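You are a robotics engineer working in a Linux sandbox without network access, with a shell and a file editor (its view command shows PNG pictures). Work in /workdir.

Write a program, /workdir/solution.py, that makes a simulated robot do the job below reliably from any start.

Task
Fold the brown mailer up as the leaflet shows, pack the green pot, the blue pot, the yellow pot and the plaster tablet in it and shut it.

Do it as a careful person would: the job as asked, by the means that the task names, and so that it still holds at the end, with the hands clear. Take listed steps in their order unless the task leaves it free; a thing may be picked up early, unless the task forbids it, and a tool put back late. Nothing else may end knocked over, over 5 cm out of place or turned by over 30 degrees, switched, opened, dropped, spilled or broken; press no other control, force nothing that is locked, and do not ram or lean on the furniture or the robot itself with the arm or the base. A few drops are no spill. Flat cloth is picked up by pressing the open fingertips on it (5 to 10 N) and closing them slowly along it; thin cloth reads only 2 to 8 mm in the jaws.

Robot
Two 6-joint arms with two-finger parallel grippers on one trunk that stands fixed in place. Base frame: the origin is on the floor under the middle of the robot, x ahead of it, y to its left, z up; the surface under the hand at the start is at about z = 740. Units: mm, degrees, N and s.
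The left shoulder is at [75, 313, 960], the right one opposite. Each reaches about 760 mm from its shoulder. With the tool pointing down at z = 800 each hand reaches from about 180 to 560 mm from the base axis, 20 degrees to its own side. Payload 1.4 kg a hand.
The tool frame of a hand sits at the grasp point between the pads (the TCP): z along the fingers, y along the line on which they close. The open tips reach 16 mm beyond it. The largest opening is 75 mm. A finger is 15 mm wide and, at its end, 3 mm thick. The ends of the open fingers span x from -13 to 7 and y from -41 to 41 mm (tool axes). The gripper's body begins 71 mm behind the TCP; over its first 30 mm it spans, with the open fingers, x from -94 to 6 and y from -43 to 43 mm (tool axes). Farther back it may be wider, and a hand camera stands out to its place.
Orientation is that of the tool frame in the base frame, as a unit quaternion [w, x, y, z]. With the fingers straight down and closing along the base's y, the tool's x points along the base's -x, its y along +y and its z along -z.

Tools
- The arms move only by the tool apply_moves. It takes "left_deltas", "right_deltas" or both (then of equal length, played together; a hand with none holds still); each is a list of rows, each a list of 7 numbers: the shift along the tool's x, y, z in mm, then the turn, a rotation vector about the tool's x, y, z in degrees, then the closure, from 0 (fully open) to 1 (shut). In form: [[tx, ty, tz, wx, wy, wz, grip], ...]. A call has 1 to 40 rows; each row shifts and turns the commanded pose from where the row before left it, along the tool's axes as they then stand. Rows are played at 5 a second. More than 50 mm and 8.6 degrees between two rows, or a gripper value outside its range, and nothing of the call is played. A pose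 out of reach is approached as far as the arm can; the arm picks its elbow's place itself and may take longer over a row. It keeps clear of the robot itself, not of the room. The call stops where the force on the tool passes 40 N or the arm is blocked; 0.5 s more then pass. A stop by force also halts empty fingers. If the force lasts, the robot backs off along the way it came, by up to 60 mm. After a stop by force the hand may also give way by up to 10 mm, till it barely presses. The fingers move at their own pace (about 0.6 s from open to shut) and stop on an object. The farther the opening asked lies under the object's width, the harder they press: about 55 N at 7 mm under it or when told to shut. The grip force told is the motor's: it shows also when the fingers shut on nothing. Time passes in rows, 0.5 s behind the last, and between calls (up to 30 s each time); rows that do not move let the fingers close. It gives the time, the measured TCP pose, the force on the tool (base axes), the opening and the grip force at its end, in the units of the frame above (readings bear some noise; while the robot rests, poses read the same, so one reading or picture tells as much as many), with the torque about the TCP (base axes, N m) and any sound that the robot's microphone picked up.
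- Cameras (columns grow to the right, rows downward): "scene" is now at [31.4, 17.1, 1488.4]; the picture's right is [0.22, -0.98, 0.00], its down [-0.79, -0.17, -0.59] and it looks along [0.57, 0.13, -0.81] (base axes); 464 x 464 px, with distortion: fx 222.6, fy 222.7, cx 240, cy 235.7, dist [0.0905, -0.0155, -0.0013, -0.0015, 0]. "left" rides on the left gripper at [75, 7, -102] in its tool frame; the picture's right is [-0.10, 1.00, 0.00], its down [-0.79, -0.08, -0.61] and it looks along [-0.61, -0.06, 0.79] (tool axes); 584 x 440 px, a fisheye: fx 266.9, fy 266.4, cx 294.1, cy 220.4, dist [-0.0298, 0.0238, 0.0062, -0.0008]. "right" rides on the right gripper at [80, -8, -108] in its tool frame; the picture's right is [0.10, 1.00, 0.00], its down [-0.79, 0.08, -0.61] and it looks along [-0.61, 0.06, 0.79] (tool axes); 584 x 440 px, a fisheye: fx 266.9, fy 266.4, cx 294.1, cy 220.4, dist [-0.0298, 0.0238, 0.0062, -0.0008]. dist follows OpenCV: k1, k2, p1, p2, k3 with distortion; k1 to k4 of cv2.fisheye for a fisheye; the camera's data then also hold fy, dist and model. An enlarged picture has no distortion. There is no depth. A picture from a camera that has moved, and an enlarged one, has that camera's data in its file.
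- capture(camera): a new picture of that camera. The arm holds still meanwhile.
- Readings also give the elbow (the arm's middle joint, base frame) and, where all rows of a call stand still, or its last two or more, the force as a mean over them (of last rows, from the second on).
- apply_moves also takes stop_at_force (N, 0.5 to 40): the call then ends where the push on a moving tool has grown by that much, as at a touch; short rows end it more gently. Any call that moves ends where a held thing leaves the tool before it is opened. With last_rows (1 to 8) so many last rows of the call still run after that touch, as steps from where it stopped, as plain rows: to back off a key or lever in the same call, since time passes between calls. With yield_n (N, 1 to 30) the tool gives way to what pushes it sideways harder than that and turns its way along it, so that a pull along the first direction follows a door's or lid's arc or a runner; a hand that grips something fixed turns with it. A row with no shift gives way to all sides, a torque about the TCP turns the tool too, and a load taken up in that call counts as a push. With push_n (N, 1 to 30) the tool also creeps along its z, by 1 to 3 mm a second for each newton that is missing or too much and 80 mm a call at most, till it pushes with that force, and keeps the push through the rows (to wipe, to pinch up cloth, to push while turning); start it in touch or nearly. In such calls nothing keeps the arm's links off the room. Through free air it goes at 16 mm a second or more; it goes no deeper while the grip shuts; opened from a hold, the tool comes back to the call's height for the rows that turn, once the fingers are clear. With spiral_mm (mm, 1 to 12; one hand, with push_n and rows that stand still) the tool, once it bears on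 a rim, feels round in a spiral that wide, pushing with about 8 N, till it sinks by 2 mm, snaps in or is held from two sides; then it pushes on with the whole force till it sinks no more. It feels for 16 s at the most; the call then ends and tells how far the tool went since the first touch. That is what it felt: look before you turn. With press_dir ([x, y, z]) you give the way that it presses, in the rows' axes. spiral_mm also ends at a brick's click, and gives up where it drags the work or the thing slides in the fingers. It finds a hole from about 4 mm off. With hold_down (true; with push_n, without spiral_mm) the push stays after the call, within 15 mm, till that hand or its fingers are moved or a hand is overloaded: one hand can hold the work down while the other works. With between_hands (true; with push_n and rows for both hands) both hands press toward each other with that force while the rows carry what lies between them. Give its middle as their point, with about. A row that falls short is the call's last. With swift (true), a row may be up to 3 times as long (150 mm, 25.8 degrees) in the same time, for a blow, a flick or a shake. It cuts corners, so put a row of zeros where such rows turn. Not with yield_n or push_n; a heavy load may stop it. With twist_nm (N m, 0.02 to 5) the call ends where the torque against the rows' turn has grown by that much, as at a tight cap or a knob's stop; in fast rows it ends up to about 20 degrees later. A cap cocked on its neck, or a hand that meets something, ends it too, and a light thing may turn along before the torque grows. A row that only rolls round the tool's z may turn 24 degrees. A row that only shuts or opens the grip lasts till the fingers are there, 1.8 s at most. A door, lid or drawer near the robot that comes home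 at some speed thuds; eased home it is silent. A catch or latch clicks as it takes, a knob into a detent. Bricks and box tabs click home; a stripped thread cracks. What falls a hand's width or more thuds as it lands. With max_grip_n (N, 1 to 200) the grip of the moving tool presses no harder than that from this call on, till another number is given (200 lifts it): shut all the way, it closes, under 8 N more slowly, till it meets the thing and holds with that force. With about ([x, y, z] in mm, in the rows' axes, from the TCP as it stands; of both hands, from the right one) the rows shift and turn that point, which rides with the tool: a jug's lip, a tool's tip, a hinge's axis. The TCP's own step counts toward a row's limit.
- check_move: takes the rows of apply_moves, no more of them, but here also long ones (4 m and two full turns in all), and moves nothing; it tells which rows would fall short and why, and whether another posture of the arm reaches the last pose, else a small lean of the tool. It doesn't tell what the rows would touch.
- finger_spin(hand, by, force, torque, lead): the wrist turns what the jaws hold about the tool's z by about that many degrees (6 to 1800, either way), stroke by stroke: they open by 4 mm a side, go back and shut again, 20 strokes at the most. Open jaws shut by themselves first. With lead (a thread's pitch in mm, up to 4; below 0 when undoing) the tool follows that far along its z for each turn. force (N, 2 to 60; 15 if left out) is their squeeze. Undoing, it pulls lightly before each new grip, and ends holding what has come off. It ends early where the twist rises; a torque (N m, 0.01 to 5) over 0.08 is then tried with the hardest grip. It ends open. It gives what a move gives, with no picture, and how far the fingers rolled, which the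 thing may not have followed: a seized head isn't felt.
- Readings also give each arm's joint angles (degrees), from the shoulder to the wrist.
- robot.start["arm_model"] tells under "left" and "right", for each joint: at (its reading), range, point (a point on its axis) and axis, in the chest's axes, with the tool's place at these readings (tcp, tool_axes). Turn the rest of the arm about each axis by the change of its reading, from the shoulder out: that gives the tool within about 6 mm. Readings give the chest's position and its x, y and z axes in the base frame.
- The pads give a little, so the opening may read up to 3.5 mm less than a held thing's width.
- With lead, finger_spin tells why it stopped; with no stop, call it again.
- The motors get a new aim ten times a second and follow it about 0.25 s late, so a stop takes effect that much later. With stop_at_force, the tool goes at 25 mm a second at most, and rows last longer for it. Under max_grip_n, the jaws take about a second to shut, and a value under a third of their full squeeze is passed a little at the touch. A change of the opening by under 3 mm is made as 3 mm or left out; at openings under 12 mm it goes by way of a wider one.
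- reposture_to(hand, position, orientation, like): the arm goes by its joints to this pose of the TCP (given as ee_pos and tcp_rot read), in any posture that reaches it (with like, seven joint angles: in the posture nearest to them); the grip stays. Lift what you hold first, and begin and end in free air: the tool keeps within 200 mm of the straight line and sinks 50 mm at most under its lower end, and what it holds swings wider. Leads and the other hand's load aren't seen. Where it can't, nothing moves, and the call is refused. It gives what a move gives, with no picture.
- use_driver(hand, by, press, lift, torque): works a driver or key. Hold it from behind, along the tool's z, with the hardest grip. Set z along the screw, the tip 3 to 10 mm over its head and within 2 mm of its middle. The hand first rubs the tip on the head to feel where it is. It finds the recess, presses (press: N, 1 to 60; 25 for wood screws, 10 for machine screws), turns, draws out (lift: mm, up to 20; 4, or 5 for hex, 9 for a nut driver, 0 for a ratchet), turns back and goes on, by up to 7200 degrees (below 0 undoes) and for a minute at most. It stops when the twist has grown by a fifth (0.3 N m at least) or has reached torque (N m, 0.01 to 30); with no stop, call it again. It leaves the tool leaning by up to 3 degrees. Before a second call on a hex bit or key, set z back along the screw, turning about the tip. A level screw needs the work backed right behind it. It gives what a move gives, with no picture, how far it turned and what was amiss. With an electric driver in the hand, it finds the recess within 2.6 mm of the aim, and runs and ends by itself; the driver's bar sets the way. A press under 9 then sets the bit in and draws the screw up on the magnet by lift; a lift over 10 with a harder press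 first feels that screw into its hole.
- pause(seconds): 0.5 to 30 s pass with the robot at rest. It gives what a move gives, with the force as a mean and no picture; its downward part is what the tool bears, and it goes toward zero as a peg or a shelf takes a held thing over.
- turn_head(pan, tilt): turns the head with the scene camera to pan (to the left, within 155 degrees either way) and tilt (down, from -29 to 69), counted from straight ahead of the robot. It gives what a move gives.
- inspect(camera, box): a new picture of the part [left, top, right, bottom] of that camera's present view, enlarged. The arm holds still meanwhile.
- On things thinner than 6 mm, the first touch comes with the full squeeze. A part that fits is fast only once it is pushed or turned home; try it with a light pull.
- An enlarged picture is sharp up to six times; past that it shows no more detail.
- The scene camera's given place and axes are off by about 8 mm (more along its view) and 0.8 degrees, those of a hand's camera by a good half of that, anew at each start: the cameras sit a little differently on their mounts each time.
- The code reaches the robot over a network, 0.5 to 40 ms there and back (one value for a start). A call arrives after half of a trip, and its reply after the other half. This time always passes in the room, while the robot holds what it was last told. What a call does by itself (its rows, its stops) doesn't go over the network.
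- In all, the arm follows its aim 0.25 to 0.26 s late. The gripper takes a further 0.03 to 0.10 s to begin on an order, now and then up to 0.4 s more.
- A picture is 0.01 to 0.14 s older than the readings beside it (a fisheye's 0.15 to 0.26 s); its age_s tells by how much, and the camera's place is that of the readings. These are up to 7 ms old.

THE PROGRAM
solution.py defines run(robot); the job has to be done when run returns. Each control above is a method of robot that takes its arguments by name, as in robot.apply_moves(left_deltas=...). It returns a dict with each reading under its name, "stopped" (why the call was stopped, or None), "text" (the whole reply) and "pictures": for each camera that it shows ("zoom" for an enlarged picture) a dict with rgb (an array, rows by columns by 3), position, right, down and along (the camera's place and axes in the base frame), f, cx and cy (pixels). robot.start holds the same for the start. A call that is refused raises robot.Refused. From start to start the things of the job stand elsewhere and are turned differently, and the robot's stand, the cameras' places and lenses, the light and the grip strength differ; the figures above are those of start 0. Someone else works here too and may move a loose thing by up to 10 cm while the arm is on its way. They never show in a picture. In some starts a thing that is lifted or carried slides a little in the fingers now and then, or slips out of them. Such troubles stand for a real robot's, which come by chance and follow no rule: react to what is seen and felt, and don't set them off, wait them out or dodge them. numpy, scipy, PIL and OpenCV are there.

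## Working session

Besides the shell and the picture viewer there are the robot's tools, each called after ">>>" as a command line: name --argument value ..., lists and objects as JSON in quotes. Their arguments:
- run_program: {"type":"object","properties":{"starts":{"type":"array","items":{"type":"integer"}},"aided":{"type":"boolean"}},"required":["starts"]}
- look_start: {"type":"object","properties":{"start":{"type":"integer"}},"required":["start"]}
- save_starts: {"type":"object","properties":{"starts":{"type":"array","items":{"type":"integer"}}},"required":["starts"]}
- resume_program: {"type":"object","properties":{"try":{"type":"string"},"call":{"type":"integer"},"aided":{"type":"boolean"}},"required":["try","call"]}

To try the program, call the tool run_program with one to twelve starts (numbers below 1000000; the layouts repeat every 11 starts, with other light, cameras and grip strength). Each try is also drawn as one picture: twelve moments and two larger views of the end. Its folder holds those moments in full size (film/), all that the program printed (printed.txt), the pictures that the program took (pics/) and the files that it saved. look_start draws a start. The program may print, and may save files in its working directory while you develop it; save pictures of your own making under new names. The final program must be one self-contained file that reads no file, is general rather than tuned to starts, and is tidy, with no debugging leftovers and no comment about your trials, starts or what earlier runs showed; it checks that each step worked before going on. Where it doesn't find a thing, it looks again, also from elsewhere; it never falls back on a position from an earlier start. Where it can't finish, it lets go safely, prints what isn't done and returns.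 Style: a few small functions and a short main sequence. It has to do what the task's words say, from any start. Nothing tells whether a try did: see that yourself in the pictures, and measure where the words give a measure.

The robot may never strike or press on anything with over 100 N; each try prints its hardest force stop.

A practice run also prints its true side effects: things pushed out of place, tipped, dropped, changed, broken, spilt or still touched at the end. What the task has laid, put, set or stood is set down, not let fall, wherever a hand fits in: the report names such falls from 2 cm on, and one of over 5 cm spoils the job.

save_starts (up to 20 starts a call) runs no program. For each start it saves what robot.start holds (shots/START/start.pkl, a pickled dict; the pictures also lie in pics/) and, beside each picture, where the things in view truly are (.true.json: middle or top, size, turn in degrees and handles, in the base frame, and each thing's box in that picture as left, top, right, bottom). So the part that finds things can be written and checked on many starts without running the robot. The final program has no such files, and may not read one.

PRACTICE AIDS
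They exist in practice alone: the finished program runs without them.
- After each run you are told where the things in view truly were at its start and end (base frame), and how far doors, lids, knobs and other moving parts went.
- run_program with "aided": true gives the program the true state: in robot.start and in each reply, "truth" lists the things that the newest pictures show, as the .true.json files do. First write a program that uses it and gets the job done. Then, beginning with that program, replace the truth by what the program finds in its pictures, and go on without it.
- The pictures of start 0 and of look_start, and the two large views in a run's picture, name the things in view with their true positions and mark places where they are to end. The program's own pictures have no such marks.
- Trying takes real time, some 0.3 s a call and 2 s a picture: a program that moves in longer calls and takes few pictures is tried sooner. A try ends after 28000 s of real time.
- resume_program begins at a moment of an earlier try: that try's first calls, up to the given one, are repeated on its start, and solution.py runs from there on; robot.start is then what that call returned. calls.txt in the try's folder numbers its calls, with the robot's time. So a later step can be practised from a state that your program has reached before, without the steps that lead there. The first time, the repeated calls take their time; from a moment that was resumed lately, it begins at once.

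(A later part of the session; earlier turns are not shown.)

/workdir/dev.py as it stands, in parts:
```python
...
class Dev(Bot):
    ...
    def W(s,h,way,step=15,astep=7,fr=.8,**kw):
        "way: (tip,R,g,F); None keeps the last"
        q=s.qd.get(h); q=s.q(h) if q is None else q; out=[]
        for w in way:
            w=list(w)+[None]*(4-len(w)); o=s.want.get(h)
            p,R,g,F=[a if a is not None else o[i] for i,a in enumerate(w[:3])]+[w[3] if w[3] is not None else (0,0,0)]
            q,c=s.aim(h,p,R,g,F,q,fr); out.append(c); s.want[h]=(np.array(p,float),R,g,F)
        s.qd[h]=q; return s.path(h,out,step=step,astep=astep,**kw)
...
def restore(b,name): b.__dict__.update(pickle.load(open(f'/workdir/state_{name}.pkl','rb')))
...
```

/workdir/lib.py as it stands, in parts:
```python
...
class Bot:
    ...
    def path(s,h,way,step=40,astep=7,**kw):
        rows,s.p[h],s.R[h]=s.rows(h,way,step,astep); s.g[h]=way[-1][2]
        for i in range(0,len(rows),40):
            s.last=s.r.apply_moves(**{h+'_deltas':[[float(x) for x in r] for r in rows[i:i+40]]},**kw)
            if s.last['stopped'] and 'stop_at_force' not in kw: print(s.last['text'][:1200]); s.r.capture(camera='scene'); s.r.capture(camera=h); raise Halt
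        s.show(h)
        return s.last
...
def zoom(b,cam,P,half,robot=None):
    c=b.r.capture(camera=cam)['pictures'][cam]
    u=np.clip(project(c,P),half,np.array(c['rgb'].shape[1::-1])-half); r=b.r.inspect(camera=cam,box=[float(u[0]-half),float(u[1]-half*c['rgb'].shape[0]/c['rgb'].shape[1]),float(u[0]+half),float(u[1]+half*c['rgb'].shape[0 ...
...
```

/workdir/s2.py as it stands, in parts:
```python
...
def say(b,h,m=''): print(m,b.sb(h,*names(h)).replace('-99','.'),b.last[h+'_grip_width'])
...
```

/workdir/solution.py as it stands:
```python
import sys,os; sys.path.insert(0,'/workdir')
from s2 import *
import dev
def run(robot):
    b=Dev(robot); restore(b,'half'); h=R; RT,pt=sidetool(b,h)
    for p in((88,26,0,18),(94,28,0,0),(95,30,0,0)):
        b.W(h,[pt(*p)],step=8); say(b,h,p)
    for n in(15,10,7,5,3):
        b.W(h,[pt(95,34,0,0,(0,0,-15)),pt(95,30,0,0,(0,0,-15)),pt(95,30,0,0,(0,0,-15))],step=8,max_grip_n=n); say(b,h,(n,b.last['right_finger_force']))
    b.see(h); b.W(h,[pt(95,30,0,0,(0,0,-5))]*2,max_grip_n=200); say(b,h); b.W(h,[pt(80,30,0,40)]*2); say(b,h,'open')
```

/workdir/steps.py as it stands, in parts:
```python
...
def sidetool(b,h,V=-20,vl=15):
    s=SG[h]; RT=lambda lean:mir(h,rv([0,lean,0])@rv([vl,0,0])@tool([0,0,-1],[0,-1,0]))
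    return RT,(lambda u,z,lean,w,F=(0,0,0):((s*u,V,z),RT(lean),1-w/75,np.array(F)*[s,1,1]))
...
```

```bash
cd /workdir; cat s2.py; cat steps.py; cat model.py; cat runs/048_start0/solution.py
```

```text
from dev import *
from model import at
from steps import look,mir,names,held,sidetool,thing
import dev
def need(c):
    if not(c or dev.DRY): raise Halt
def other(h): return L if h==R else R
def say(b,h,m=''): print(m,b.sb(h,*names(h)).replace('-99','.'),b.last[h+'_grip_width'])
from steps import pitch
def note(b,h):
    "remember where the holder has the front wall"
    t=b.tip(h); b.hold=(h,t[0],t[2]-1.5,t[1]-wallpt(0,0,85,t[2]-1.5)[1]); b.Mh=b.M; print('hold',np.array(b.hold[1:]))
def hold(b,beta,theta,N=10):
    h,U,r,dv=b.hold; T=b.M.R.T@b.Mh.R
    return (b.M.inv(b.Mh(*(wallpt(U,beta,theta,r)+[0,dv,0]))),T@walltool(h,theta,getattr(b,'lean',30)),1,np.array([0,0,-N]))
def ears(b,h):
    s=SG[h]; n='R' if s>0 else 'L'; b.side[h]=0
    for w in('front','back'):
        sv=-1 if w=='front' else 1; ear=n+w+' ear'; Q=mir(h,rv([0,0,10*(sv<0)])@tool(sph(33,180),spin(180))); c=50 if sv<0 else 53
        def tip(a,r=32,off=3,F=0,z=20):
            d,t=np.array(spin(a)),np.array(spin(a+90)); m=np.array([s,-sv,1])
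            return np.array([s*99.7,sv*c,z])+m*(r*d-off*t),Q,1,m*F*t
        p0=tip(-45,40)[0]; far=p0+[s*45,0,10]
        b.G(h,far+[0,0,50],Q,1); look(b,h); b.W(h,[(far+[0,0,25],),(far,),(p0,)],step=20); print('start',b.tip(h)-p0)
        b.W(h,[tip(-20,36)]+[tip(a,F=1.5) for a in range(0,91,15)],step=10); b.see(h); say(b,h,'half')
        b.W(h,[tip(a,r,F=1.5) for a,r in((110,31),(130,29),(150,27))]+[tip(165,26,0,2)],step=10); b.see(h)
        b.last=b.r.pause(seconds=3); b.show(h); say(b,h,ear)
        b.W(h,[tip(a,30,8) for a in(115,90,60)]+[(tip(50,30,10)[0]+[s*35,0,25],)],step=20); b.see(h); say(b,h,'rest'); need(b.A.get(ear,0)>80)
def letgo(b,h,theta=65):
    "the holder opens and lifts off the front wall"
    s=SG[h]; b.W(h,[hold(b,0,theta,0)]); p,Q=b.tip(h),b.want[h][1]; up=-Q[:,2]
    b.W(h,[(p,Q,1),(p,Q,.6),(p,Q,.6),(p+60*up,Q,.6),(p+90*up+[s*90,0,30],Q,.6)],step=20)
def pinch(b,h,U=55,t=55,lean=15):
    s=SG[h]; b.side[h]=0; b.lean=lean; Q=walltool(h,t,lean); p=lambda r:wallpt(s*U,0,t,r)
    b.G(h,p(100)+[0,0,40],Q,.45); look(b,h); b.W(h,[(p(90),),(p(60),),(p(20),)],step=15); b.W(h,[(p(20),None,g) for g in(.65,.8,.9,1,1)]); say(b,h,'pinched')
    b.W(h,[(wallpt(s*U,0,t,20),walltool(h,t,lean),1,(0,0,-8)) for t in(60,72,85)]); look(b,'scene'); note(b,h)
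def under(b,h):
    "the holder pitches the box so that the other hand gets under the side flap, and lifts it"
    o=other(h); RT,pt=sidetool(b,h); b.side[h]=np.sign(RT(45)[2,1])
    b.G(h,*pt(270,60,45,0)[:3]); b.W(o,[hold(b,t,88,0) for t in(10,20,30)]); look(b,h); say(b,h,'pitched')
    b.W(h,[pt(228,12,45,0),pt(196,10,45,0),pt(190,28,45,0)],step=10); say(b,h,'under')
    b.W(o,[hold(b,15,82,0),hold(b,5,75,0),hold(b,0,75,10)]); look(b,h); say(b,h,'laid')
    b.W(h,[pt(u,z,45,0) for u,z in((178,48),(160,68),(135,82),(110,86),(95,84))],step=10); b.last=b.r.pause(seconds=2); b.show(h); say(b,h,'up')
    b.W(h,[pt(u,z,45,0) for u,z in((125,82),(160,66),(195,45),(240,50))],step=15); b.see(h); say(b,h,'rest')
def rails(b,h,N=12,lam=40,u=76):
    s=SG[h]; o=other(h); b.side[h]=0; Q=mir(h,rv([0,0,4])@tool(sph(lam,180),spin(180)))
    pt=lambda z,w,F=0:((s*u,0,z),Q,1-w/75,(0,0,-F))
    b.W(o,[hold(b,0,80)]); b.G(h,*pt(100,44)[:3]); look(b,h); b.W(h,[pt(85,44),pt(70,44),pt(58,44)],step=15); b.see(h); say(b,h,'above')
    b.W(h,[pt(50,44),pt(46,44,4)],step=5); b.see(h); say(b,h,'touch'); dump(b,'touch')
    b.W2({h:[pt(43,36,6),pt(40,28,8),pt(37,20,N)],o:[hold(b,0,t,5) for t in(85,90,94)]},step=6); b.see(h); say(b,h,'closed')
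    letgo(b,o,92); b.see(h); say(b,h,'alone')
def roll(b,h):
    RT,pt=sidetool(b,h); b.side[h]=np.sign(RT(45)[2,1])
    b.G(h,*pt(230,60,45,0)[:3]); look(b,'scene')
    b.W(h,[pt(185,42,45,0),pt(170,58,45,15),pt(160,68,45,35),pt(150,74,45,58)],step=10); say(b,h,'opened')
    b.W(h,[pt(130,82,45,58),pt(110,84,45,58),pt(92,80,45,58)],step=10); b.see(h); say(b,h,'up')
    for p in((78,75,45,58),(65,69,45,58),(62,53,31,52),(67,35,18,41),(80,23,10,26),(90,18,3,16),(94,18,2,12),(96,18,2,0)):
        b.W(h,[pt(*p)],step=8); say(b,h,p); print([l for l in b.last['text'].split('\n') if 'click' in l or 'sound' in l])
def peek(b,*P):
    "truth of the parts round a point"
    if dev.DRY: return
    u=np.clip(project(b.r.capture(camera='scene')['pictures']['scene'],b.M(*P)),21,440); b.see('scene',[float(x) for x in(u[0]-20,u[1]-20,u[0]+20,u[1]+20)])
from dev import *
def park(b,h,P,Q,yaw=None):
    b.setM(BASE); A=radial(h,P); az=lambda p:np.degrees(np.arctan2(p[1]+300*SG[h],p[0]-60))
    B=rv([0,0,az(Q)-az(P)])@A
    b.G(h,(*P,90),A,0.1); b.W(h,[((*P,30),),((*P,6),)],step=15)
    b.W(h,[((*P,6),None,1)],max_grip_n=20); w=b.last[h+'_grip_width']
    b.W(h,[((*P,70),)],step=25); b.G(h,(*Q,70),B); b.W(h,[((*Q,18),)]); b.W(h,[((*Q,5),)],step=5)
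    b.W(h,[((*Q,5),None,.2)],max_grip_n=200); b.W(h,[((*Q,90),)],step=25); print('parked w',w)
def drag(b,M0,M1,turn,N=14):
    "one stroke from frame M0 to M1 (turn = yaw change)"
    b.setM(BASE); c0,c1=M0(0,45,0),M1(0,45,0); n=int(max(np.linalg.norm(c1-c0)/12,abs(turn)/5))+2; ways={}
    for h in (L,R):
        pts=[(c0+(c1-c0)*t+90*np.array(spin(-SG[h]*90+turn*(t-.5))))*[1,1,0]+[0,0,3] for t in np.linspace(0,1,n)]
        ways[h]=[(p,radial(h,p,lo=15),1,.3*N*unit(pts[min(i+1,n-1)]-pts[max(i-1,0)])+[0,0,-N]) for i,p in enumerate(pts)]
        b.G(h,pts[0]+[0,0,60],ways[h][0][1],1)
    at=lambda i,zs,F=(0,0,0):{h:[(w[i][0]+[0,0,z],w[i][1],1,F) for z in zs] for h,w in ways.items()}
    b.W2(at(0,[40,22,12,8,4,0])); b.W2(at(0,[0],(0,0,-N/2))); b.W2(at(0,[0],(0,0,-N))); b.W2(ways); b.W2(at(-1,[0],(0,0,-N/2))); b.W2(at(-1,[5,30,60]))
def lift(b,U=-40,lean=30,T=50):
    WT=lambda tt,ln,yaw:rv([0,0,yaw])@walltool(L,tt,ln)
    Q=WT(76,-8,15); b.side[L]=-np.sign(Q[2,1]); b.G(L,(U,-112,50),Q,.15); H=(35,82)
    RH=tool(sph(22,165),spin(-25)); b.G(R,(*H,70),RH,1); b.W(R,[((*H,12),)]); b.W(R,[((*H,2),)],step=4); b.W(R,[((*H,2),None,None,(0,-2,-22))],step=25); b.see(L)
    b.W(L,[((U,-110,8),)]); b.W(L,[((U,-110,0),None,None,(0,0,-3))],step=4); z0=b.tip(L)[2]
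    b.W(L,[((U,-100,z0),None,None,(0,0,-3)),((U,-100,z0),None,None,(0,6,-3))],step=8); dv=b.tip(L)[1]+100; print('z0',z0,'dv',dv,b.box())
    for seg in ([(0,76,-8,15,51,6),(2,76,-8,15,51,6),(4,76,0,15,51,6)],[(5,76,15,15,51,6),(5,76,30,15,51,6)],[(6,66,30,5,51,6),(8,56,30,0,51,6)],[(14,52,30,0,51,6),(20,50,30,0,50,6)],[(28,50,30,0,46,5),(36,T,lean,0,36,3),(44,T,lean,0,26,1),(T,T,lean,0,20,0)]):
        b.W(L,[(wallpt(U,t,t,r)-1.5*n_(t)+(0,dv*(t<40),z0*(t<40)),WT(tt,ln,yaw),None,-f*e(t)+(.5+t/60)*n_(t)) for t,tt,ln,yaw,r,f in seg],step=8)
        print(b.sb(L,'front','back','lid'))
        if seg[0][0]==14: b.W(R,[((*H,2),None,None,(0,-3,-14))],step=25)
    b.see(L)
    b.W(L,[(wallpt(U,T,T,20),None,g,1.5*n_(T)) for g in(.35,.55,.75,.9,1,1)]); b.side[L]=0
    print('pinch',b.sb(L,'front','back','lid'),b.last['left_grip_width'])
    b.W(R,[((*H,5),),((60,90,60),),((220,60,120),)],step=30)
def held(h,x,y,az,beta,theta,F=(0,0,0),U=-40,r=20,lean=30,dz=0):
    Q=rv([0,0,az-90]); return np.array([x,y,dz])+Q@wallpt(U,beta,theta,r),Q@walltool(h,theta,lean),1,Q@np.array(F,float)
def pitch(b):
    b.setM(BASE); S=lambda m='':print(m,b.sb(L,'front','back','lid'))
    b.W(L,[held(L,406-22*t,27-52*t,-2+60*t,50+10*t,50+15*t,dz=8) for t in np.linspace(0,1,7)])
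    b.W(L,[held(L,400-.53*d,-.85*d,58,t,t,(0,1.5,-4)) for t,d in zip(range(70,141,10),(30,30,25,15,5,0,0,0))]+[held(L,400,0,58,156,156,(0,0,-10))]); b.last=b.r.pause(seconds=5); b.show(L); S('top')
    b.W(L,[held(L,400,0,58,t,t,dz=z) for t,z in((135,5),(120,15),(105,20),(90,20),(75,20))],step=20); S('back'); b.W(L,[held(L,400,0,58-58*t,70-50*t,75+15*t,dz=12) for t in np.linspace(0,1,8)]+[held(L,400,0,0,8,90,dz=5)],step=20)
    b.W(L,[held(L,400,0,0,0,85,(0,0,-8))],step=8); S('down')
from model import at
def grip(b,h):
    "remember where the holder has the front wall"
    b.hold=(h,b.tip(h)[0],b.tip(h)[2]-1.5,b.tip(h)[1]-wallpt(0,0,85,b.tip(h)[2]-1.5)[1]); print('hold',b.hold)
def hold(b,beta,theta,N=10):
    h,U,r,dv=b.hold; Mh=getattr(b,'Mh',b.M); T=b.M.R.T@Mh.R
    return (b.M.inv(Mh(*(wallpt(U,beta,theta,r)+[0,dv,0]))),T@walltool(h,theta,30),1,np.array([0,0,-N]))
def look(b,cam):
    import dev
    b.see(cam)
    if dev.DRY: return
    try:
        t=thing(b.last,'brown mailer'); M=truthframe(b.last); M.o=M(0,-49*(1-np.cos(np.radians(t['tilt']))),0); b.setM(M)
    except IndexError: print('no box')
def mir(h,Q):
    "tool of the right hand -> the mirrored one for the left hand"
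    return Q if h==R else np.diag([-1,1,1])@Q@np.diag([1,-1,1])
def ears(b,h,order=('front','back')):
    s=SG[h]; n='R' if s>0 else 'L'; b.side[h]=0
    for w in order:
        sv=-1 if w=='front' else 1; ear=n+w+' ear'; Q=mir(h,tool(sph(35,170 if w=='front' else 155),spin(0 if w=='front' else 15)))
        tip=lambda a,r=24,off=5:at({'front':b.A['front'],'back':b.A['back'],ear:a},ear,s*(99.7+r),sv*(49+31),-off)
        b.G(h,tip(-30,30)+[s*50,0,50],Q,1); look(b,h); b.W(h,[(tip(-30,28),)],step=20); print('start',b.tip(h)-tip(-30,28))
        b.W(h,[(tip(a),) for a in range(-10,136,15)]+[(tip(148,26,0),None,None,1.5*unit(tip(150)-tip(140)))],step=10); b.see(h)
        b.last=b.r.pause(seconds=3); b.show(h); print(ear,b.sb(h,ear,'front','back'))
        b.W(h,[(tip(a,28,8),) for a in(115,90,60)]+[(tip(50,30,10)+[s*30,0,60],)],step=20); b.see(h); print(ear,'rest',b.sb(h,ear,'front','back'))
def roll(b,h):
    s=SG[h]; n='R' if s>0 else 'L'; o=b.hold[0]; V=-20; names=(n+'outer',n+'wall top',n+'inner',n+'front ear',n+'back ear','front','back')
    RT=lambda lean:mir(h,rv([0,lean,0])@rv([15,0,0])@tool([0,0,-1],[0,-1,0]))
    b.side[h]=np.sign(RT(45)[2,1]); pt=lambda u,z,lean,w,F=(0,0,0):((s*u,V,z),RT(lean),1-w/75,np.array(F)*[s,1,1])
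    S=lambda m='':print(m,b.sb(h,*names),b.last[h+'_grip_width'])
    b.G(h,*pt(240,50,45,0)[:3]); b.W(o,[hold(b,10,80,0),hold(b,22,85,0),hold(b,36,90,0)]); b.see(h); S('pitched')
    b.W(h,[pt(225,14,45,0),pt(196,12,45,0),pt(190,30,45,0)],step=10); S('under')
    b.W(o,[hold(b,22,80,0),hold(b,10,72,0),hold(b,0,72,10)]); b.see(h); S('laid')
    b.W(h,[pt(178,48,45,0),pt(170,58,45,15),pt(160,68,45,35),pt(150,74,45,58)],step=10); S('opened')
    b.W(h,[pt(130,82,45,58),pt(110,84,45,58),pt(92,80,45,58)],step=10); b.see(h); S('up')
    b.W(o,[hold(b,0,82),hold(b,0,90)]); S('front up')
    for p in((78,75,45,58),(65,69,45,58),(62,53,31,52),(67,35,18,41),(80,23,9,26),(95,18,0,11),(98,18,0,0)):
        b.W(h,[pt(*p)],step=8); b.see(h); S(p)
    b.see()

def names(h): n='R' if h==R else 'L'; return (n+'outer',n+'wall top',n+'inner',n+'front ear',n+'back ear','front','back','lid')
def backup(b):
    S=lambda m='':print(m,b.sb(L,*names(R)),b.last['left_grip_width'])
    p,Q=b.tip(L),b.want[L][1]; b.W(L,[(p,Q,1),(p,Q,.7),(p+[-30,0,60],Q,.7),(p+[-130,0,90],Q,.5)],step=20); b.see(L); S('released')
    ear=lambda a,u=-122,r=20:np.array([u,49,1.5])+r*e(180-a); a=b.A['back']; Q=walltool(L,100,42)
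    b.G(L,ear(a,-190,70),Q,.45); b.see(L); b.W(L,[(ear(a,-150,40),),(ear(a),)],step=12); b.see(L); S('at ear')
    b.W(L,[(ear(a),None,g) for g in(.7,.85,1,1)]); S('pinched')
    for t in(85,90,95):
        b.W(L,[(ear(t),walltool(L,180-t,42),1,(0,0,-10))],step=8); S(t)
    b.see(L); b.W(L,[(ear(90),walltool(L,90,42),1),(ear(90),None,.6),(ear(90,-190,70),None,.6)]); b.see(L); S('left')
def tilt(b,h,ang,N=0):
    "the holder of a side wall rolls the box about that wall's foot"
    p,Q=b.side_hold; Z=rv([0,SG[h]*ang,0]); c=np.array([SG[h]*104,0,0]); return (c+Z@(p-c),Z@Q,1,(0,0,-N))
def roll2(b,h,V=-20):
    s=SG[h]; o=L if h==R else R
    RT=lambda lean:mir(h,rv([0,lean,0])@rv([22,0,0])@tool([0,0,-1],[0,-1,0]))
    b.side[h]=np.sign(RT(45)[2,1]); pt=lambda u,z,lean,w,F=(0,0,0):((s*u,V,z),RT(lean),1-w/75,np.array(F)*[s,1,1])
    S=lambda m='':print(m,b.sb(h,*names(h)),b.last[h+'_grip_width'])
    b.G(h,*pt(250,60,45,0)[:3]); b.W(o,[tilt(b,o,5),tilt(b,o,10)]); b.see(h); S('tilted')
    b.W(h,[pt(228,14,45,0),pt(194,12,45,0),pt(190,30,45,0)],step=10); S('under')
    b.W(o,[tilt(b,o,4),tilt(b,o,0,10)]); S('laid')
    b.W(h,[pt(178,48,45,0),pt(170,58,45,15),pt(160,68,45,35),pt(150,74,45,58)],step=10); S('opened')
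    b.W(h,[pt(130,82,45,58),pt(110,84,45,58),pt(92,80,45,58)],step=10); b.see(h); S('up')
    for p in((78,75,45,58),(65,69,45,58),(62,53,31,52),(67,35,18,41),(80,23,9,26),(95,18,0,11),(98,18,0,0)):
        b.W(h,[pt(*p)],step=8); S(p)
    b.see(h); print(b.last['text'][-300:])
def sidetool(b,h,V=-20,vl=15):
    s=SG[h]; RT=lambda lean:mir(h,rv([0,lean,0])@rv([vl,0,0])@tool([0,0,-1],[0,-1,0]))
    return RT,(lambda u,z,lean,w,F=(0,0,0):((s*u,V,z),RT(lean),1-w/75,np.array(F)*[s,1,1]))
def precrease(b,h):
    o=b.hold[0]; RT,pt=sidetool(b,h,-15); b.side[h]=0; S=lambda m='':print(m,b.sb(h,*names(h)))
    b.G(h,*pt(250,50,45,0)[:3]); b.W(o,[hold(b,10,80,0),hold(b,25,88,0)]); look(b,h); S('pitched')
    b.W(h,[pt(225,10,45,0),pt(194,9,45,0),pt(190,26,45,0)],step=10); S('under')
    b.W(o,[hold(b,10,85,0),hold(b,0,85,10)]); S('laid')
    arc=lambda a,r=38,F=0:pt(154.5+r*np.cos(np.radians(a))+4*np.sin(np.radians(a)),1.5+r*np.sin(np.radians(a))-4*np.cos(np.radians(a)),45,0,(0,0,-F))
    b.W(h,[arc(a) for a in range(45,166,15)]+[arc(168,38,1.5)],step=10); b.see(h); S('over')
    b.last=b.r.pause(seconds=3); b.show(h); b.W(h,[arc(a,42) for a in(140,110,80)]+[pt(200,60,45,0)],step=20); b.see(h); S('rest')
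def roll3(b,h):
    o=b.hold[0]; RT,pt=sidetool(b,h); up=np.sign(RT(45)[2,1]); S=lambda m='':print(m,b.sb(h,*names(h)),b.last[h+'_grip_width'])
    b.side[h]=-up; b.G(h,*pt(200,50,45,72)[:3]); b.W(o,[hold(b,10,80,0),hold(b,25,88,0)]); look(b,h); S('pitched')
    b.W(h,[pt(180,8,45,72),pt(145,7,45,72),pt(140,16,45,72)],step=10); S('under')
    b.W(o,[hold(b,10,88,0),hold(b,0,92,10)]); look(b,h); S('laid')
    b.W(h,[pt(130,22,45,72),pt(118,26,45,72),pt(108,28,45,66)],step=10); b.see(h); S('up')
    b.side[h]=up
    for p in((62,72,45,62),(62,53,31,52),(67,35,18,41),(80,23,10,26),(92,18,3,14),(95,18,2,10.5)):
        b.W(h,[pt(*p)],step=8); S(p)
    b.see(h); print(b.last['text'][-200:])
def roll4(b,h):
    o=b.hold[0]; RT,pt=sidetool(b,h); b.side[h]=np.sign(RT(45)[2,1]); S=lambda m='':print(m,b.sb(h,*names(h)),b.last[h+'_grip_width'])
    b.G(h,*pt(270,60,45,0)[:3]); b.W(o,[hold(b,t,90,0) for t in(10,20,30)]); look(b,h); S('pitched')
    b.W(h,[pt(228,12,45,0),pt(196,10,45,0),pt(190,28,45,0)],step=10); S('under')
    b.W(o,[hold(b,15,82,0),hold(b,5,75,0),hold(b,0,75,10)]); look(b,h); S('laid')
    b.W(h,[pt(178,48,45,0),pt(170,58,45,15),pt(160,68,45,35),pt(150,74,45,58)],step=10); S('opened')
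    b.W(h,[pt(130,82,45,58),pt(110,84,45,58),pt(92,80,45,58)],step=10); S('up')
    b.W(o,[hold(b,0,85),hold(b,0,95)]); look(b,'scene'); S('front up'); dump(b,'up')
    for p in((78,75,45,58),(65,69,45,58),(62,53,31,52),(67,35,18,41),(80,23,10,26),(90,18,3,16),(94,18,2,12),(96,18,2,9)):
        b.W(h,[pt(*p)],step=8); S(p)
    print(b.last['text'][-200:])

def nudge(b,h):
    s=SG[h]; Q=mir(h,tool(sph(55,170),spin(0))); b.side[h]=0; S=lambda m='':print(m,b.sb(h,*names(h)))
    p=lambda a,u=112,off=7:at({'back':a},'lid',s*u,160,-off)
    b.G(h,p(60,190),Q,1); look(b,'scene'); b.W(h,[(p(60),)],step=20); b.W(h,[(p(a),) for a in(66,72,78,84,87)],step=10); S('pushed')
    b.W(h,[(p(a),) for a in(80,72,64)]+[(p(64,190),)],step=10); S('rest')
def rails(b,h,N=12,lam=38,u=76):
    s=SG[h]; b.side[h]=0; Q=mir(h,rv([4,0,0])@rv([0,0,4])@tool(sph(lam,180),spin(180))); S=lambda m='':print(m,b.sb(h,*names(h)),b.last[h+'_grip_width'])
    pt=lambda z,w,F=0:((s*u,0,z),Q,1-w/75,(0,0,-F))
    b.G(h,*pt(110,48)[:3]); look(b,h); b.W(h,[pt(70,48),pt(58,48)],step=15); b.see(h); S('above')
    b.W(h,[pt(50,48),pt(47,48,3)],step=5); b.see(h); S('touch')
    for z,w,F in((44,40,5),(41,32,7),(38,24,9),(36,16,N)):
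        b.W(h,[pt(z,w,F)],step=5); b.see(h); S(w)
import numpy as np
from lib import rv
# name: (parent, hinge point, outward direction, outline in the flat blank)
def mirror(P): return [(-u,v) for u,v in P]
def sym(P): return P+mirror(P)[::-1]
PANELS={'base':(None,(0,0),(0,0),sym([(103,-49.2),(103,49)])),
 'front':('base',(0,-49.2),(0,-1),sym([(0,-89),(8,-92),(11,-100),(99.7,-100),(99.7,-49.2)])),
 'back':('base',(0,49),(0,1),sym([(99.7,49),(99.7,100.3)])),
 'lid':('back',(0,100.3),(0,1),sym([(91.7,100.3),(91.7,194.4)])),
 'tuck':('lid',(0,194.4),(0,1),sym([(87,194.4),(87,219),(84,229),(77,236),(67,239)]))}
for s,n in((1,'R'),(-1,'L')):
    m=(lambda P:P) if s>0 else mirror
    PANELS.update({n+'front ear':('front',(s*99.7,0),(s,0),m([(99.7,-51),(140,-51),(144.5,-55),(144.5,-82),(120,-97),(99.7,-98)])),
     n+'back ear':('back',(s*99.7,0),(s,0),m([(99.7,51),(140,51),(144.5,55),(144.5,82),(120,97),(99.7,98)])),
     n+'outer':('base',(s*103.3,0),(s,0),m([(103.3,-50),(154.5,-50),(154.5,50),(103.3,50)])),
     n+'wall top':(n+'outer',(s*154.5,0),(s,0),m([(154.5,-46),(161.2,-46),(161.2,46),(154.5,46)])),
     n+'inner':(n+'wall top',(s*161.2,0),(s,0),m([(161.2,-46),(210,-43.5),(210,-10),(212.5,-10),(212.5,10),(210,10),(210,43.5),(161.2,46)])),
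     n+'lid wing':('lid',(s*91.7,0),(s,0),m([(91.7,102),(107,107),(121,118),(130,131),(133,142),(133,172),(91.7,188)]))})
def frames(A):
    T={}
    for n,(par,p,d,_) in PANELS.items():
        if par is None: T[n]=(np.eye(3),np.array([0,0,1.5])); continue
        Q=rv(np.cross([*d,0],[0,0,1])*A.get(n,0)); p=np.array([*p,0.]); Rp,tp=T[par]; T[n]=(Rp@Q,tp+Rp@(p-Q@p))
    return T
def outline(A):
    return {n:np.c_[PANELS[n][3],np.zeros(len(PANELS[n][3]))]@Q.T+t for n,(Q,t) in frames(A).items()}
import cv2
def _fill(P,st=4):
    P=np.array(P,np.float32); g=np.stack(np.meshgrid(np.arange(P[:,0].min(),P[:,0].max()+.1,st),np.arange(P[:,1].min(),P[:,1].max()+.1,st)),-1).reshape(-1,2)
    g=[x for x in g if cv2.pointPolygonTest(P,(float(x[0]),float(x[1])),False)>=0]+[a+(b-a)*t for a,b in zip(P,np.roll(P,1,0)) for t in np.linspace(0,1,int(np.linalg.norm(b-a)/st)+2)]
    return np.c_[np.array(g),np.zeros(len(g))]
FILL={n:_fill(v[3]) for n,v in PANELS.items()}
def clouds(A): return {n:FILL[n]@Q.T+t for n,(Q,t) in frames(A).items()}
def at(A,n,u,v,w=0): Q,t=frames(A)[n]; return Q@[u,v,w]+t
import sys,os; sys.path.insert(0,'/workdir')
from s2 import *
import dev
def run(robot):
    b=Dev(robot); restore(b,'touch'); h=L; o=R; s=-1; u=76; N=12
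    Q=b.want[L][1]; pt=lambda z,w,F=0:((s*u,2,z),Q,1-w/75,(0,.3*F,-F))
    b.W2({h:[pt(43,36,6),pt(40,28,8),pt(37,20,N),pt(36,14,N)],o:[hold(b,0,t,5) for t in(85,90,94,94)]},step=6); peek(b,0,49,25); say(b,h,'closed')
    b.W(h,[((s*u,1,36),Q,1-14/75,(0,0,-N))]); letgo(b,o,92); b.see(h); peek(b,0,49,25); say(b,h,'alone'); dump(b,'rails')
    h=R; RT,pt=sidetool(b,h); b.side[h]=np.sign(RT(45)[2,1])
    b.G(h,*pt(230,60,45,0)[:3]); look(b,'scene')
    b.W(h,[pt(185,42,45,0),pt(170,58,45,15),pt(160,68,45,35),pt(150,74,45,58),pt(130,82,45,58),pt(110,84,45,58),pt(92,80,45,58)],step=10)
    b.W(h,[pt(*p) for p in((78,75,45,58),(65,69,45,58),(62,53,31,52),(67,38,18,41),(80,30,10,26))],step=8); say(b,h); dump(b,'half')
    for p in((88,30,0,18),(91,31,-4,14),(94,31,-4,11),(95,31,0,10.5),(95,26,0,10.5,(0,0,-5)),(95,22,0,10.5,(0,0,-10)),(95,22,0,0,(0,0,-5))):
        b.W(h,[pt(*p)],step=8); say(b,h,p)
    peek(b,0,49,25); say(b,h)
```

```bash
cd /workdir; for r in 048 049 050; do echo == $r; cut -c1-200 runs/${r}_start0/printed.txt; done; ls runs/050_start0 runs/050_start0/film runs/050_start0/pics; cat shots/0/pics/000_scene.true.json | head -c 3000
```

```text
== 048
closed tip[-76   4  37] [1, 0, 0, 103, 99, 93, 66, 0] box[0 4 1] yaw-82.0 tilt0 13.7
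alone tip[-75   1  37] [1, 0, 0, 104, 99, 93, 86, 0] box[0 4 1] yaw-82.0 tilt0 13.4
DUMP rails 269.4
 tip[ 74 -13  47] [90, 71, 51, 99, 93, 93, 86, 0] box[0 2 1] yaw-81.0 tilt0 26.2
DUMP half 281.0
(88, 30, 0, 18) tip[ 82 -12  39] [90, 80, 75, 97, 93, 93, 86, 0] box[-1  2  1] yaw-81.0 tilt0 19.1
(91, 31, -4, 14) tip[ 84 -12  38] [90, 81, 83, 95, 93, 93, 86, 0] box[-1  2  1] yaw-81.0 tilt0 15.1
(94, 31, -4, 11) tip[ 88 -12  38] [91, 78, 88, 96, 93, 93, 86, 0] box[-1  2  1] yaw-81.0 tilt0 13.8
(95, 31, 0, 10.5) tip[ 89 -11  39] [91, 71, 101, 94, 93, 93, 86, 0] box[-1  2  1] yaw-81.0 tilt0 11.3
(95, 26, 0, 10.5, (0, 0, -5)) tip[ 89 -12  37] [90, 71, 102, 94, 93, 93, 86, 0] box[-1  2  1] yaw-81.0 tilt0 11.2
(95, 22, 0, 10.5, (0, 0, -10)) tip[ 89 -13  32] [90, 71, 102, 94, 93, 93, 86, 0] box[-1  2  1] yaw-81.0 tilt0 12.0
(95, 22, 0, 0, (0, 0, -5)) tip[ 93 -12  32] [90, 68, 112, 90, 90, 93, 86, 0] box[-1  2  1] yaw-81.0 tilt0 8.5
 tip[ 93 -12  32] [90, 68, 112, 90, 90, 93, 86, 0] box[-1  2  1] yaw-81.0 tilt0 8.5
== 049
(88, 26, 0, 18) tip[ 81 -12  34] [90, 76, 85, 95, 93, 93, 86, 0] box[-1  2  1] yaw-81.0 tilt0 17.8
(94, 28, 0, 0) tip[ 93 -12  34] [90, 67, 112, 90, 90, 93, 86, 0] box[-1  2  1] yaw-81.0 tilt0 8.6
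(95, 30, 0, 0) tip[ 93 -12  35] [90, 67, 113, 90, 90, 93, 86, 0] box[-1  2  2] yaw-81.0 tilt0 8.6
(25, 37.2) tip[ 93 -14  32] [90, 68, 112, 90, 90, 93, 86, 0] box[-1  2  1] yaw-81.0 tilt0 8.6
(15, 37.2) tip[ 93 -14  32] [90, 68, 112, 90, 90, 93, 86, 0] box[-1  2  1] yaw-81.0 tilt0 8.6
(10, 36.9) tip[ 93 -14  32] [90, 68, 112, 90, 90, 93, 86, 0] box[-1  2  1] yaw-81.0 tilt0 8.6
(7, 37.6) tip[ 93 -14  32] [90, 68, 112, 90, 90, 93, 86, 0] box[-1  2  1] yaw-81.0 tilt0 8.6
(5, 37.0) tip[ 93 -14  32] [90, 68, 112, 90, 90, 93, 86, 0] box[-1  2  1] yaw-81.0 tilt0 8.6
(3, 36.9) tip[ 93 -14  32] [90, 68, 112, 90, 90, 93, 86, 0] box[-1  2  1] yaw-81.0 tilt0 8.6
 tip[ 93 -13  34] [90, 67, 112, 90, 90, 93, 86, 0] box[-1  2  1] yaw-81.0 tilt0 8.6
open tip[ 74 -14  33] [86, 56, 90, 89, 89, 93, 86, 0] box[-1  2  1] yaw-81.0 tilt0 39.7
== 050
(88, 26, 0, 18) tip[ 81 -12  34] [90, 76, 85, 95, 93, 93, 86, 0] box[-1  2  1] yaw-81.0 tilt0 17.8
(94, 28, 0, 0) tip[ 93 -12  34] [90, 67, 112, 90, 90, 93, 86, 0] box[-1  2  1] yaw-81.0 tilt0 8.6
(95, 30, 0, 0) tip[ 93 -12  35] [90, 67, 113, 90, 90, 93, 86, 0] box[-1  2  2] yaw-81.0 tilt0 8.6
(15, 37.2) tip[ 93 -14  32] [90, 68, 112, 90, 90, 93, 86, 0] box[-1  2  1] yaw-81.0 tilt0 8.6
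(10, 37.0) tip[ 93 -14  32] [90, 68, 112, 90, 90, 93, 86, 0] box[-1  2  1] yaw-81.0 tilt0 8.6
(7, 37.2) tip[ 93 -14  32] [90, 68, 112, 90, 90, 93, 86, 0] box[-1  2  1] yaw-81.0 tilt0 8.6
(5, 37.1) tip[ 93 -14  32] [90, 68, 112, 90, 90, 93, 86, 0] box[-1  2  1] yaw-81.0 tilt0 8.6
(3, 37.2) tip[ 93 -14  32] [90, 68, 112, 90, 90, 93, 86, 0] box[-1  2  1] yaw-81.0 tilt0 8.6
 tip[ 93 -13  33] [90, 68, 112, 90, 90, 93, 86, 0] box[-1  2  1] yaw-81.0 tilt0 8.6
open tip[ 73 -16  32] [86, 55, 90, 89, 89, 93, 86, 0] box[-1  2  1] yaw-81.0 tilt0 39.7
runs/050_start0:
calls.txt
film
film.png
pics
printed.txt
solution.py

runs/050_start0/film:
00_280s.png
01_280s.png
02_280s.png
03_295s.png
04_295s.png
05_295s.png
06_295s.png
07_295s.png
08_295s.png
09_298s.png
10_298s.png
11_298s.png

runs/050_start0/pics:
217_right.json
217_right.png
{"time_s": 0.0, "things": [{"name": "brown mailer", "centre": [416.0, 61.0, 741.0], "size": [206.0, 98.0, 3.0], "yaw": -94.0, "tilt": 0, "foot_top_z": [740.0, 743.0], "box": [219, 249, 279, 286]}, {"name": "green pot", "centre": [593.0, 257.0, 754.0], "size": [36.0, 36.0, 28.0], "yaw": 108.0, "tilt": 0, "foot_top_z": [740.0, 768.0], "box": [207, 215, 216, 226]}, {"name": "brown mailer inside", "top": [420.0, 60.0, 743.0], "size": [162.0, 71.0], "yaw": -94.0}, {"name": "blue pot", "centre": [528.0, 335.0, 754.0], "size": [36.0, 36.0, 28.0], "yaw": 101.0, "tilt": 0, "foot_top_z": [740.0, 768.0], "box": [184, 223, 194, 234]}, {"name": "yellow pot", "centre": [586.0, -125.0, 754.0], "size": [36.0, 36.0, 28.0], "yaw": 15.0, "tilt": 0, "foot_top_z": [740.0, 768.0], "box": [298, 232, 308, 243]}, {"name": "plaster tablet", "centre": [559.0, -211.0, 750.0], "size": [48.0, 32.0, 20.0], "yaw": -95.0, "tilt": 0, "foot_top_z": [740.0, 760.0], "box": [317, 241, 332,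 253]}, {"name": "tall blue weir", "centre": [500.0, -400.0, 784.0], "size": [5.0, 94.0, 76.0], "yaw": -90.0, "tilt": 0, "foot_top_z": [746.0, 822.0], "box": [377, 248, 395, 283]}, {"name": "middle yellow weir", "centre": [500.0, -440.0, 779.0], "size": [5.0, 94.0, 66.0], "yaw": -90.0, "tilt": 0, "foot_top_z": [746.0, 812.0], "box": [392, 252, 408, 286]}, {"name": "trap lid", "centre": [388.0, -595.0, 753.0], "size": [194.0, 152.0, 27.0], "yaw": -90.0, "tilt": 0, "foot_top_z": [740.0, 767.0], "box": [415, 291, 481, 344]}, {"name": "low green weir", "centre": [500.0, -360.0, 774.0], "size": [5.0, 94.0, 56.0], "yaw": -90.0, "tilt": 0, "foot_top_z": [746.0, 802.0], "box": [366, 249, 378, 280]}, {"name": "trap tank", "centre": [570.0, -609.0, 792.0], "size": [221.0, 152.0, 104.0], "yaw": -90.0, "tilt": 0, "foot_top_z": [740.0, 844.0], "box": [403, 234, 480, 285]}, {"name": "brown mailer left inner wall", "centre": [428.0, 246.0, 741.0], "handles": [[429.0, 263.0, 741.0]], "moves": "turns", "axis": [1.0, -0.07, 0.0], "pivot": [426.0, 221.0, 741.0], "now": 0.0, "shut_open": [90.0, 0.0], "box": [192, 244, 213, 267]}, {"name": "brown mailer right inner wall", "centre": [404.0, -125.0, 741.0], "handles": [[403.0, -142.0, 741.0]], "moves": "turns", "axis": [-1.0, 0.07, 0.0], "pivot": [405.0, -100.0, 741.0], "now": 0.0, "shut_open": [90.0, 0.0], "box": [291, 267, 308, 293]}, {"name": "brown mailer left wall top", "centre": [426.0, 218.0, 741.0], "moves": "turns", "axis": [1.0, -0.07, 0.0], "pivot": [426.0, 215.0, 741.0], "now": 0.0, "shut_open": [90.0, 0.0], "box": [204, 247, 214, 267]}, {"name": "plate", "centre": [680.0, 690.0, 831.0], "size": [200.0, 200.0, 22.0], "yaw": 90.0, "tilt": 0, "foot_top_z": [820.0, 842.0], "box": [90, 159, 143, 192]}, {"name": "brown mailer left front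 ear", "centre": [351.0, 186.0, 741.0], "handles": [[356.0, 202.0, 741.0]], "moves": "turns", "axis": [1.0, -0.07, 0.0], "pivot": [347.0, 165.0, 741.0], "now": -0.0, "shut_open": [90.0, 0.0], "box": [205, 269, 219, 283]}]}
```

```bash
cd /workdir; cat > solution.py <<'EOF'
import sys,os; sys.path.insert(0,'/workdir')
from s2 import *
import dev
def run(robot):
    b=Dev(robot); restore(b,'half'); h=R; RT,pt=sidetool(b,h)
    F=lambda m:say(b,h,(m,b.last['right_finger_force']))
    b.W(h,[pt(88,22,0,18)],step=8); F('18')
    for n in(6,10,16):
        b.W(h,[pt(94,22,0,0)]*2+[pt(95,22,0,0)]*8,step=8,max_grip_n=n); F(n)
        b.W(h,[pt(95,18,0,0,(0,0,-8))]*3,step=8); F('down')
        b.W(h,[pt(88,22,0,20)]*3,step=8); F('open')
    b.W(h,[pt(95,22,0,0)]*6,step=8,max_grip_n=200); F('full'); b.last=b.r.pause(seconds=3)
    for n in(4,7):
        b.W(h,[pt(90,18,0,16)]*3,step=8); F('open')
        b.W(h,[pt(94,16,0,0)]*2+[pt(95,14,0,0)]*10,step=8,max_grip_n=n); F(n)
        b.W(h,[pt(95,12,0,0,(0,0,-8))]*3,step=8); F('down')
    b.W(h,[pt(80,30,0,40)]*2); F('open')
EOF
```

```text
(no output)
```

>>> resume_program --try "048_start0" --call 165 --aided true

```text
start 0: the program ran to its end; ended at 323 s after 19 calls; force stops 0; side effects: post box right inner is still touched; post box left front ear is still touched; post box left back ear is still touched; picture: runs/051_start0/film.png
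truly, at the start (base frame, mm): brown mailer middle [416.0, 61.0, 741.0], turned -94.0 degrees; green pot middle [593.0, 257.0, 754.0], turned 108.0 degrees; brown mailer inside top [420.0, 60.0, 743.0], turned -94.0 degrees; blue pot middle [528.0, 335.0, 754.0], turned 101.0 degrees; yellow pot middle [586.0, -125.0, 754.0], turned 15.0 degrees; plaster tablet middle [559.0, -211.0, 750.0], turned -95.0 degrees; tall blue weir middle [500.0, -400.0, 784.0], turned -90.0 degrees; middle yellow weir middle [500.0, -440.0, 779.0], turned -90.0 degrees; trap lid middle [388.0, -595.0, 753.0], turned -90.0 degrees; low green weir middle [500.0, -360.0, 774.0], turned -90.0 degrees; trap tank middle [570.0, -609.0, 792.0], turned -90.0 degrees; brown mailer left inner wall middle [428.0, 246.0, 741.0], turned to 0.0 degrees (shut 90.0, open 0.0); brown mailer right inner wall middle [404.0, -125.0, 741.0], turned to 0.0 degrees (shut 90.0, open 0.0); brown mailer left wall top middle [426.0, 218.0, 741.0], turned to 0.0 degrees (shut 90.0, open 0.0); plate middle [680.0, 690.0, 831.0], turned 90.0 degrees; brown mailer left front ear middle [351.0, 186.0, 741.0], turned to -0.0 degrees (shut 90.0, open 0.0)
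truly, at the end (base frame, mm): brown mailer middle [435.0, -6.0, 741.0], turned -81.0 degrees; green pot middle [400.0, 377.0, 754.0], turned 125.0 degrees; brown mailer inside top [439.0, -5.0, 743.0], turned -81.0 degrees; blue pot middle [330.0, 376.0, 754.0], turned 113.0 degrees; yellow pot middle [329.0, -299.0, 754.0], turned -4.0 degrees; plaster tablet middle [331.0, -367.0, 750.0], turned -116.0 degrees; brown mailer right front ear middle [424.0, -109.0, 765.0], turned to 89.3 degrees (shut 90.0, open 0.0); brown mailer right inner wall middle [449.0, -92.0, 775.0], turned to 91.9 degrees (shut 90.0, open 0.0); brown mailer right wall top middle [452.0, -108.0, 794.0], turned to 59.3 degrees (shut 90.0, open 0.0); brown mailer right outer wall middle [452.0, -109.0, 767.0], turned to 87.0 degrees (shut 90.0, open 0.0); brown mailer left front ear middle [393.0, 82.0, 765.0], turned to 106.0 degrees (shut 90.0, open 0.0); brown mailer left back ear middle [450.0, 95.0, 767.0], turned to 98.1 degrees (shut 90.0, open 0.0); brown mailer right back ear middle [481.0, -100.0, 767.0], turned to 89.1 degrees (shut 90.0, open 0.0); brown mailer left outer wall middle [415.0, 121.0, 742.0], turned to 1.0 degrees (shut 90.0, open 0.0); brown mailer left lid wing middle [475.0, 112.0, 840.0], turned to 0.7 degrees (shut 90.0, open 0.0); brown mailer left wall top middle [410.0, 150.0, 742.0], turned to -0.0 degrees (shut 90.0, open 0.0)
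truly, parts that move: brown mailer left inner wall turns from 90 (shut) to 0 (open) degrees: 0 at the start, 0 to 0 on the way, 0 at the end; brown mailer right inner wall turns from 90 (shut) to 0 (open) degrees: 0 at the start, 0 to 111.2 on the way, 91.9 at the end; brown mailer left wall top turns from 90 (shut) to 0 (open) degrees: 0 at the start, 0 to 0 on the way, -0 at the end; brown mailer left front ear turns from 90 (shut) to 0 (open) degrees: -0 at the start, -0 to 106 on the way, 106 at the end; brown mailer right wall top turns from 90 (shut) to 0 (open) degrees: 71.3 at the start, 59.3 to 80.7 on the way, 59.3 at the end; brown mailer right front ear turns from 90 (shut) to 0 (open) degrees: 99 at the start, 89.3 to 99 on the way, 89.3 at the end; brown mailer right outer wall turns from 90 (shut) to 0 (open) degrees: 89.8 at the start, 87 to 90.6 on the way, 87 at the end; brown mailer left back ear turns from 90 (shut) to 0 (open) degrees: 97.5 at the start, 96.6 to 98.2 on the way, 98.1 at the end
('18', 0.7) tip[ 81 -12  34] [91, 80, 79, 96, 93, 93, 86, 0] box[-1  2  1] yaw-81.0 tilt0 19.0
(6, 5.6) tip[ 90 -13  32] [91, 80, 84, 96, 93, 93, 86, 0] box[-1  2  1] yaw-81.0 tilt0 15.8
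('down', 7.7) tip[ 89 -13  28] [91, 80, 84, 96, 93, 93, 86, 0] box[-1  2  1] yaw-81.0 tilt0 16.4
('open', 1.4) tip[ 82 -17  22] [90, 81, 85, 94, 93, 93, 86, 0] box[-1  2  1] yaw-81.0 tilt0 20.5
(10, 19.0) tip[ 93 -17  22] [90, 69, 111, 90, 90, 93, 86, 0] box[-1  2  2] yaw-81.0 tilt0 9.1
('down', 18.8) tip[ 93 -18  20] [90, 69, 111, 90, 90, 93, 86, 0] box[-1  2  1] yaw-81.0 tilt0 9.0
('open', 0.3) tip[ 87 -22  17] [89, 70, 104, 89, 90, 93, 86, 0] box[-1  2  2] yaw-81.0 tilt0 20.2
(16, 12.5) tip[ 94 -23  18] [90, 69, 111, 90, 90, 93, 86, 0] box[-1  2  2] yaw-81.0 tilt0 9.4
('down', 12.4) tip[ 94 -24  15] [90, 70, 111, 90, 90, 93, 86, 0] box[-1  2  1] yaw-81.0 tilt0 9.2
('open', 0.3) tip[ 86 -25  16] [89, 68, 104, 89, 90, 93, 86, 0] box[0 1 2] yaw-81.0 tilt0 20.3
('full', 55.1) tip[ 94 -25  16] [90, 69, 111, 90, 90, 93, 86, 0] box[-1  2  2] yaw-81.0 tilt0 8.5
('open', 0.6) tip[ 87 -23  16] [89, 68, 106, 89, 90, 93, 86, 0] box[-1  2  2] yaw-81.0 tilt0 16.6
(4, 7.1) tip[ 94 -21  15] [90, 69, 111, 90, 90, 93, 86, 0] box[-1  3  1] yaw-81.0 tilt0 9.2
('down', 5.1) tip[ 94 -22   9] [90, 69, 111, 90, 90, 93, 86, 0] box[-1  3  1] yaw-81.0 tilt0 9.4
('open', 0.6) tip[ 88 -21  13] [90, 68, 107, 89, 90, 93, 86, 0] box[-1  3  2] yaw-81.0 tilt0 16.6
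(7, 19.1) tip[ 94 -23  13] [90, 69, 111, 90, 90, 93, 86, 0] box[-1  3  2] yaw-81.0 tilt0 8.9
('down', 18.8) tip[ 94 -24  11] [90, 69, 111, 90, 90, 93, 86, 0] box[-1  3  1] yaw-80.0 tilt0 8.9
('open', 0.9) tip[ 74 -22  28] [87, 59, 92, 89, 89, 93, 86, 0] box[-1  2  1] yaw-81.0 tilt0 40.0
```

```bash
cd /workdir; cat > solution.py <<'EOF'
import sys,os; sys.path.insert(0,'/workdir')
from s2 import *
import dev
def run(robot):
    b=Dev(robot); restore(b,'half'); h=R; RT,pt=sidetool(b,h,V=-28)
    F=lambda m:say(b,h,(m,b.last['right_finger_force']))
    Z=lambda:zoom(b,L,b.M(96,2,3),50)
    b.W(h,[pt(88,30,0,18)],step=8); F('18'); Z()
    b.W(h,[pt(93,30,0,12)]*3,step=8); F('12'); Z()
    b.W(h,[pt(95,30,0,0)]*6,step=8,max_grip_n=200); F('full'); Z()
    for a in(-8,-16,-24,-32):
        b.W(h,[pt(95,30,a,0,(0,0,-8))]*2,step=8); F(a)
    Z()
    b.W(h,[pt(95,30,0,0)]*2,step=8); F(0)
    b.W(h,[pt(80,30,0,40)]*2); F('open'); Z()
EOF
```

```text
(no output)
```

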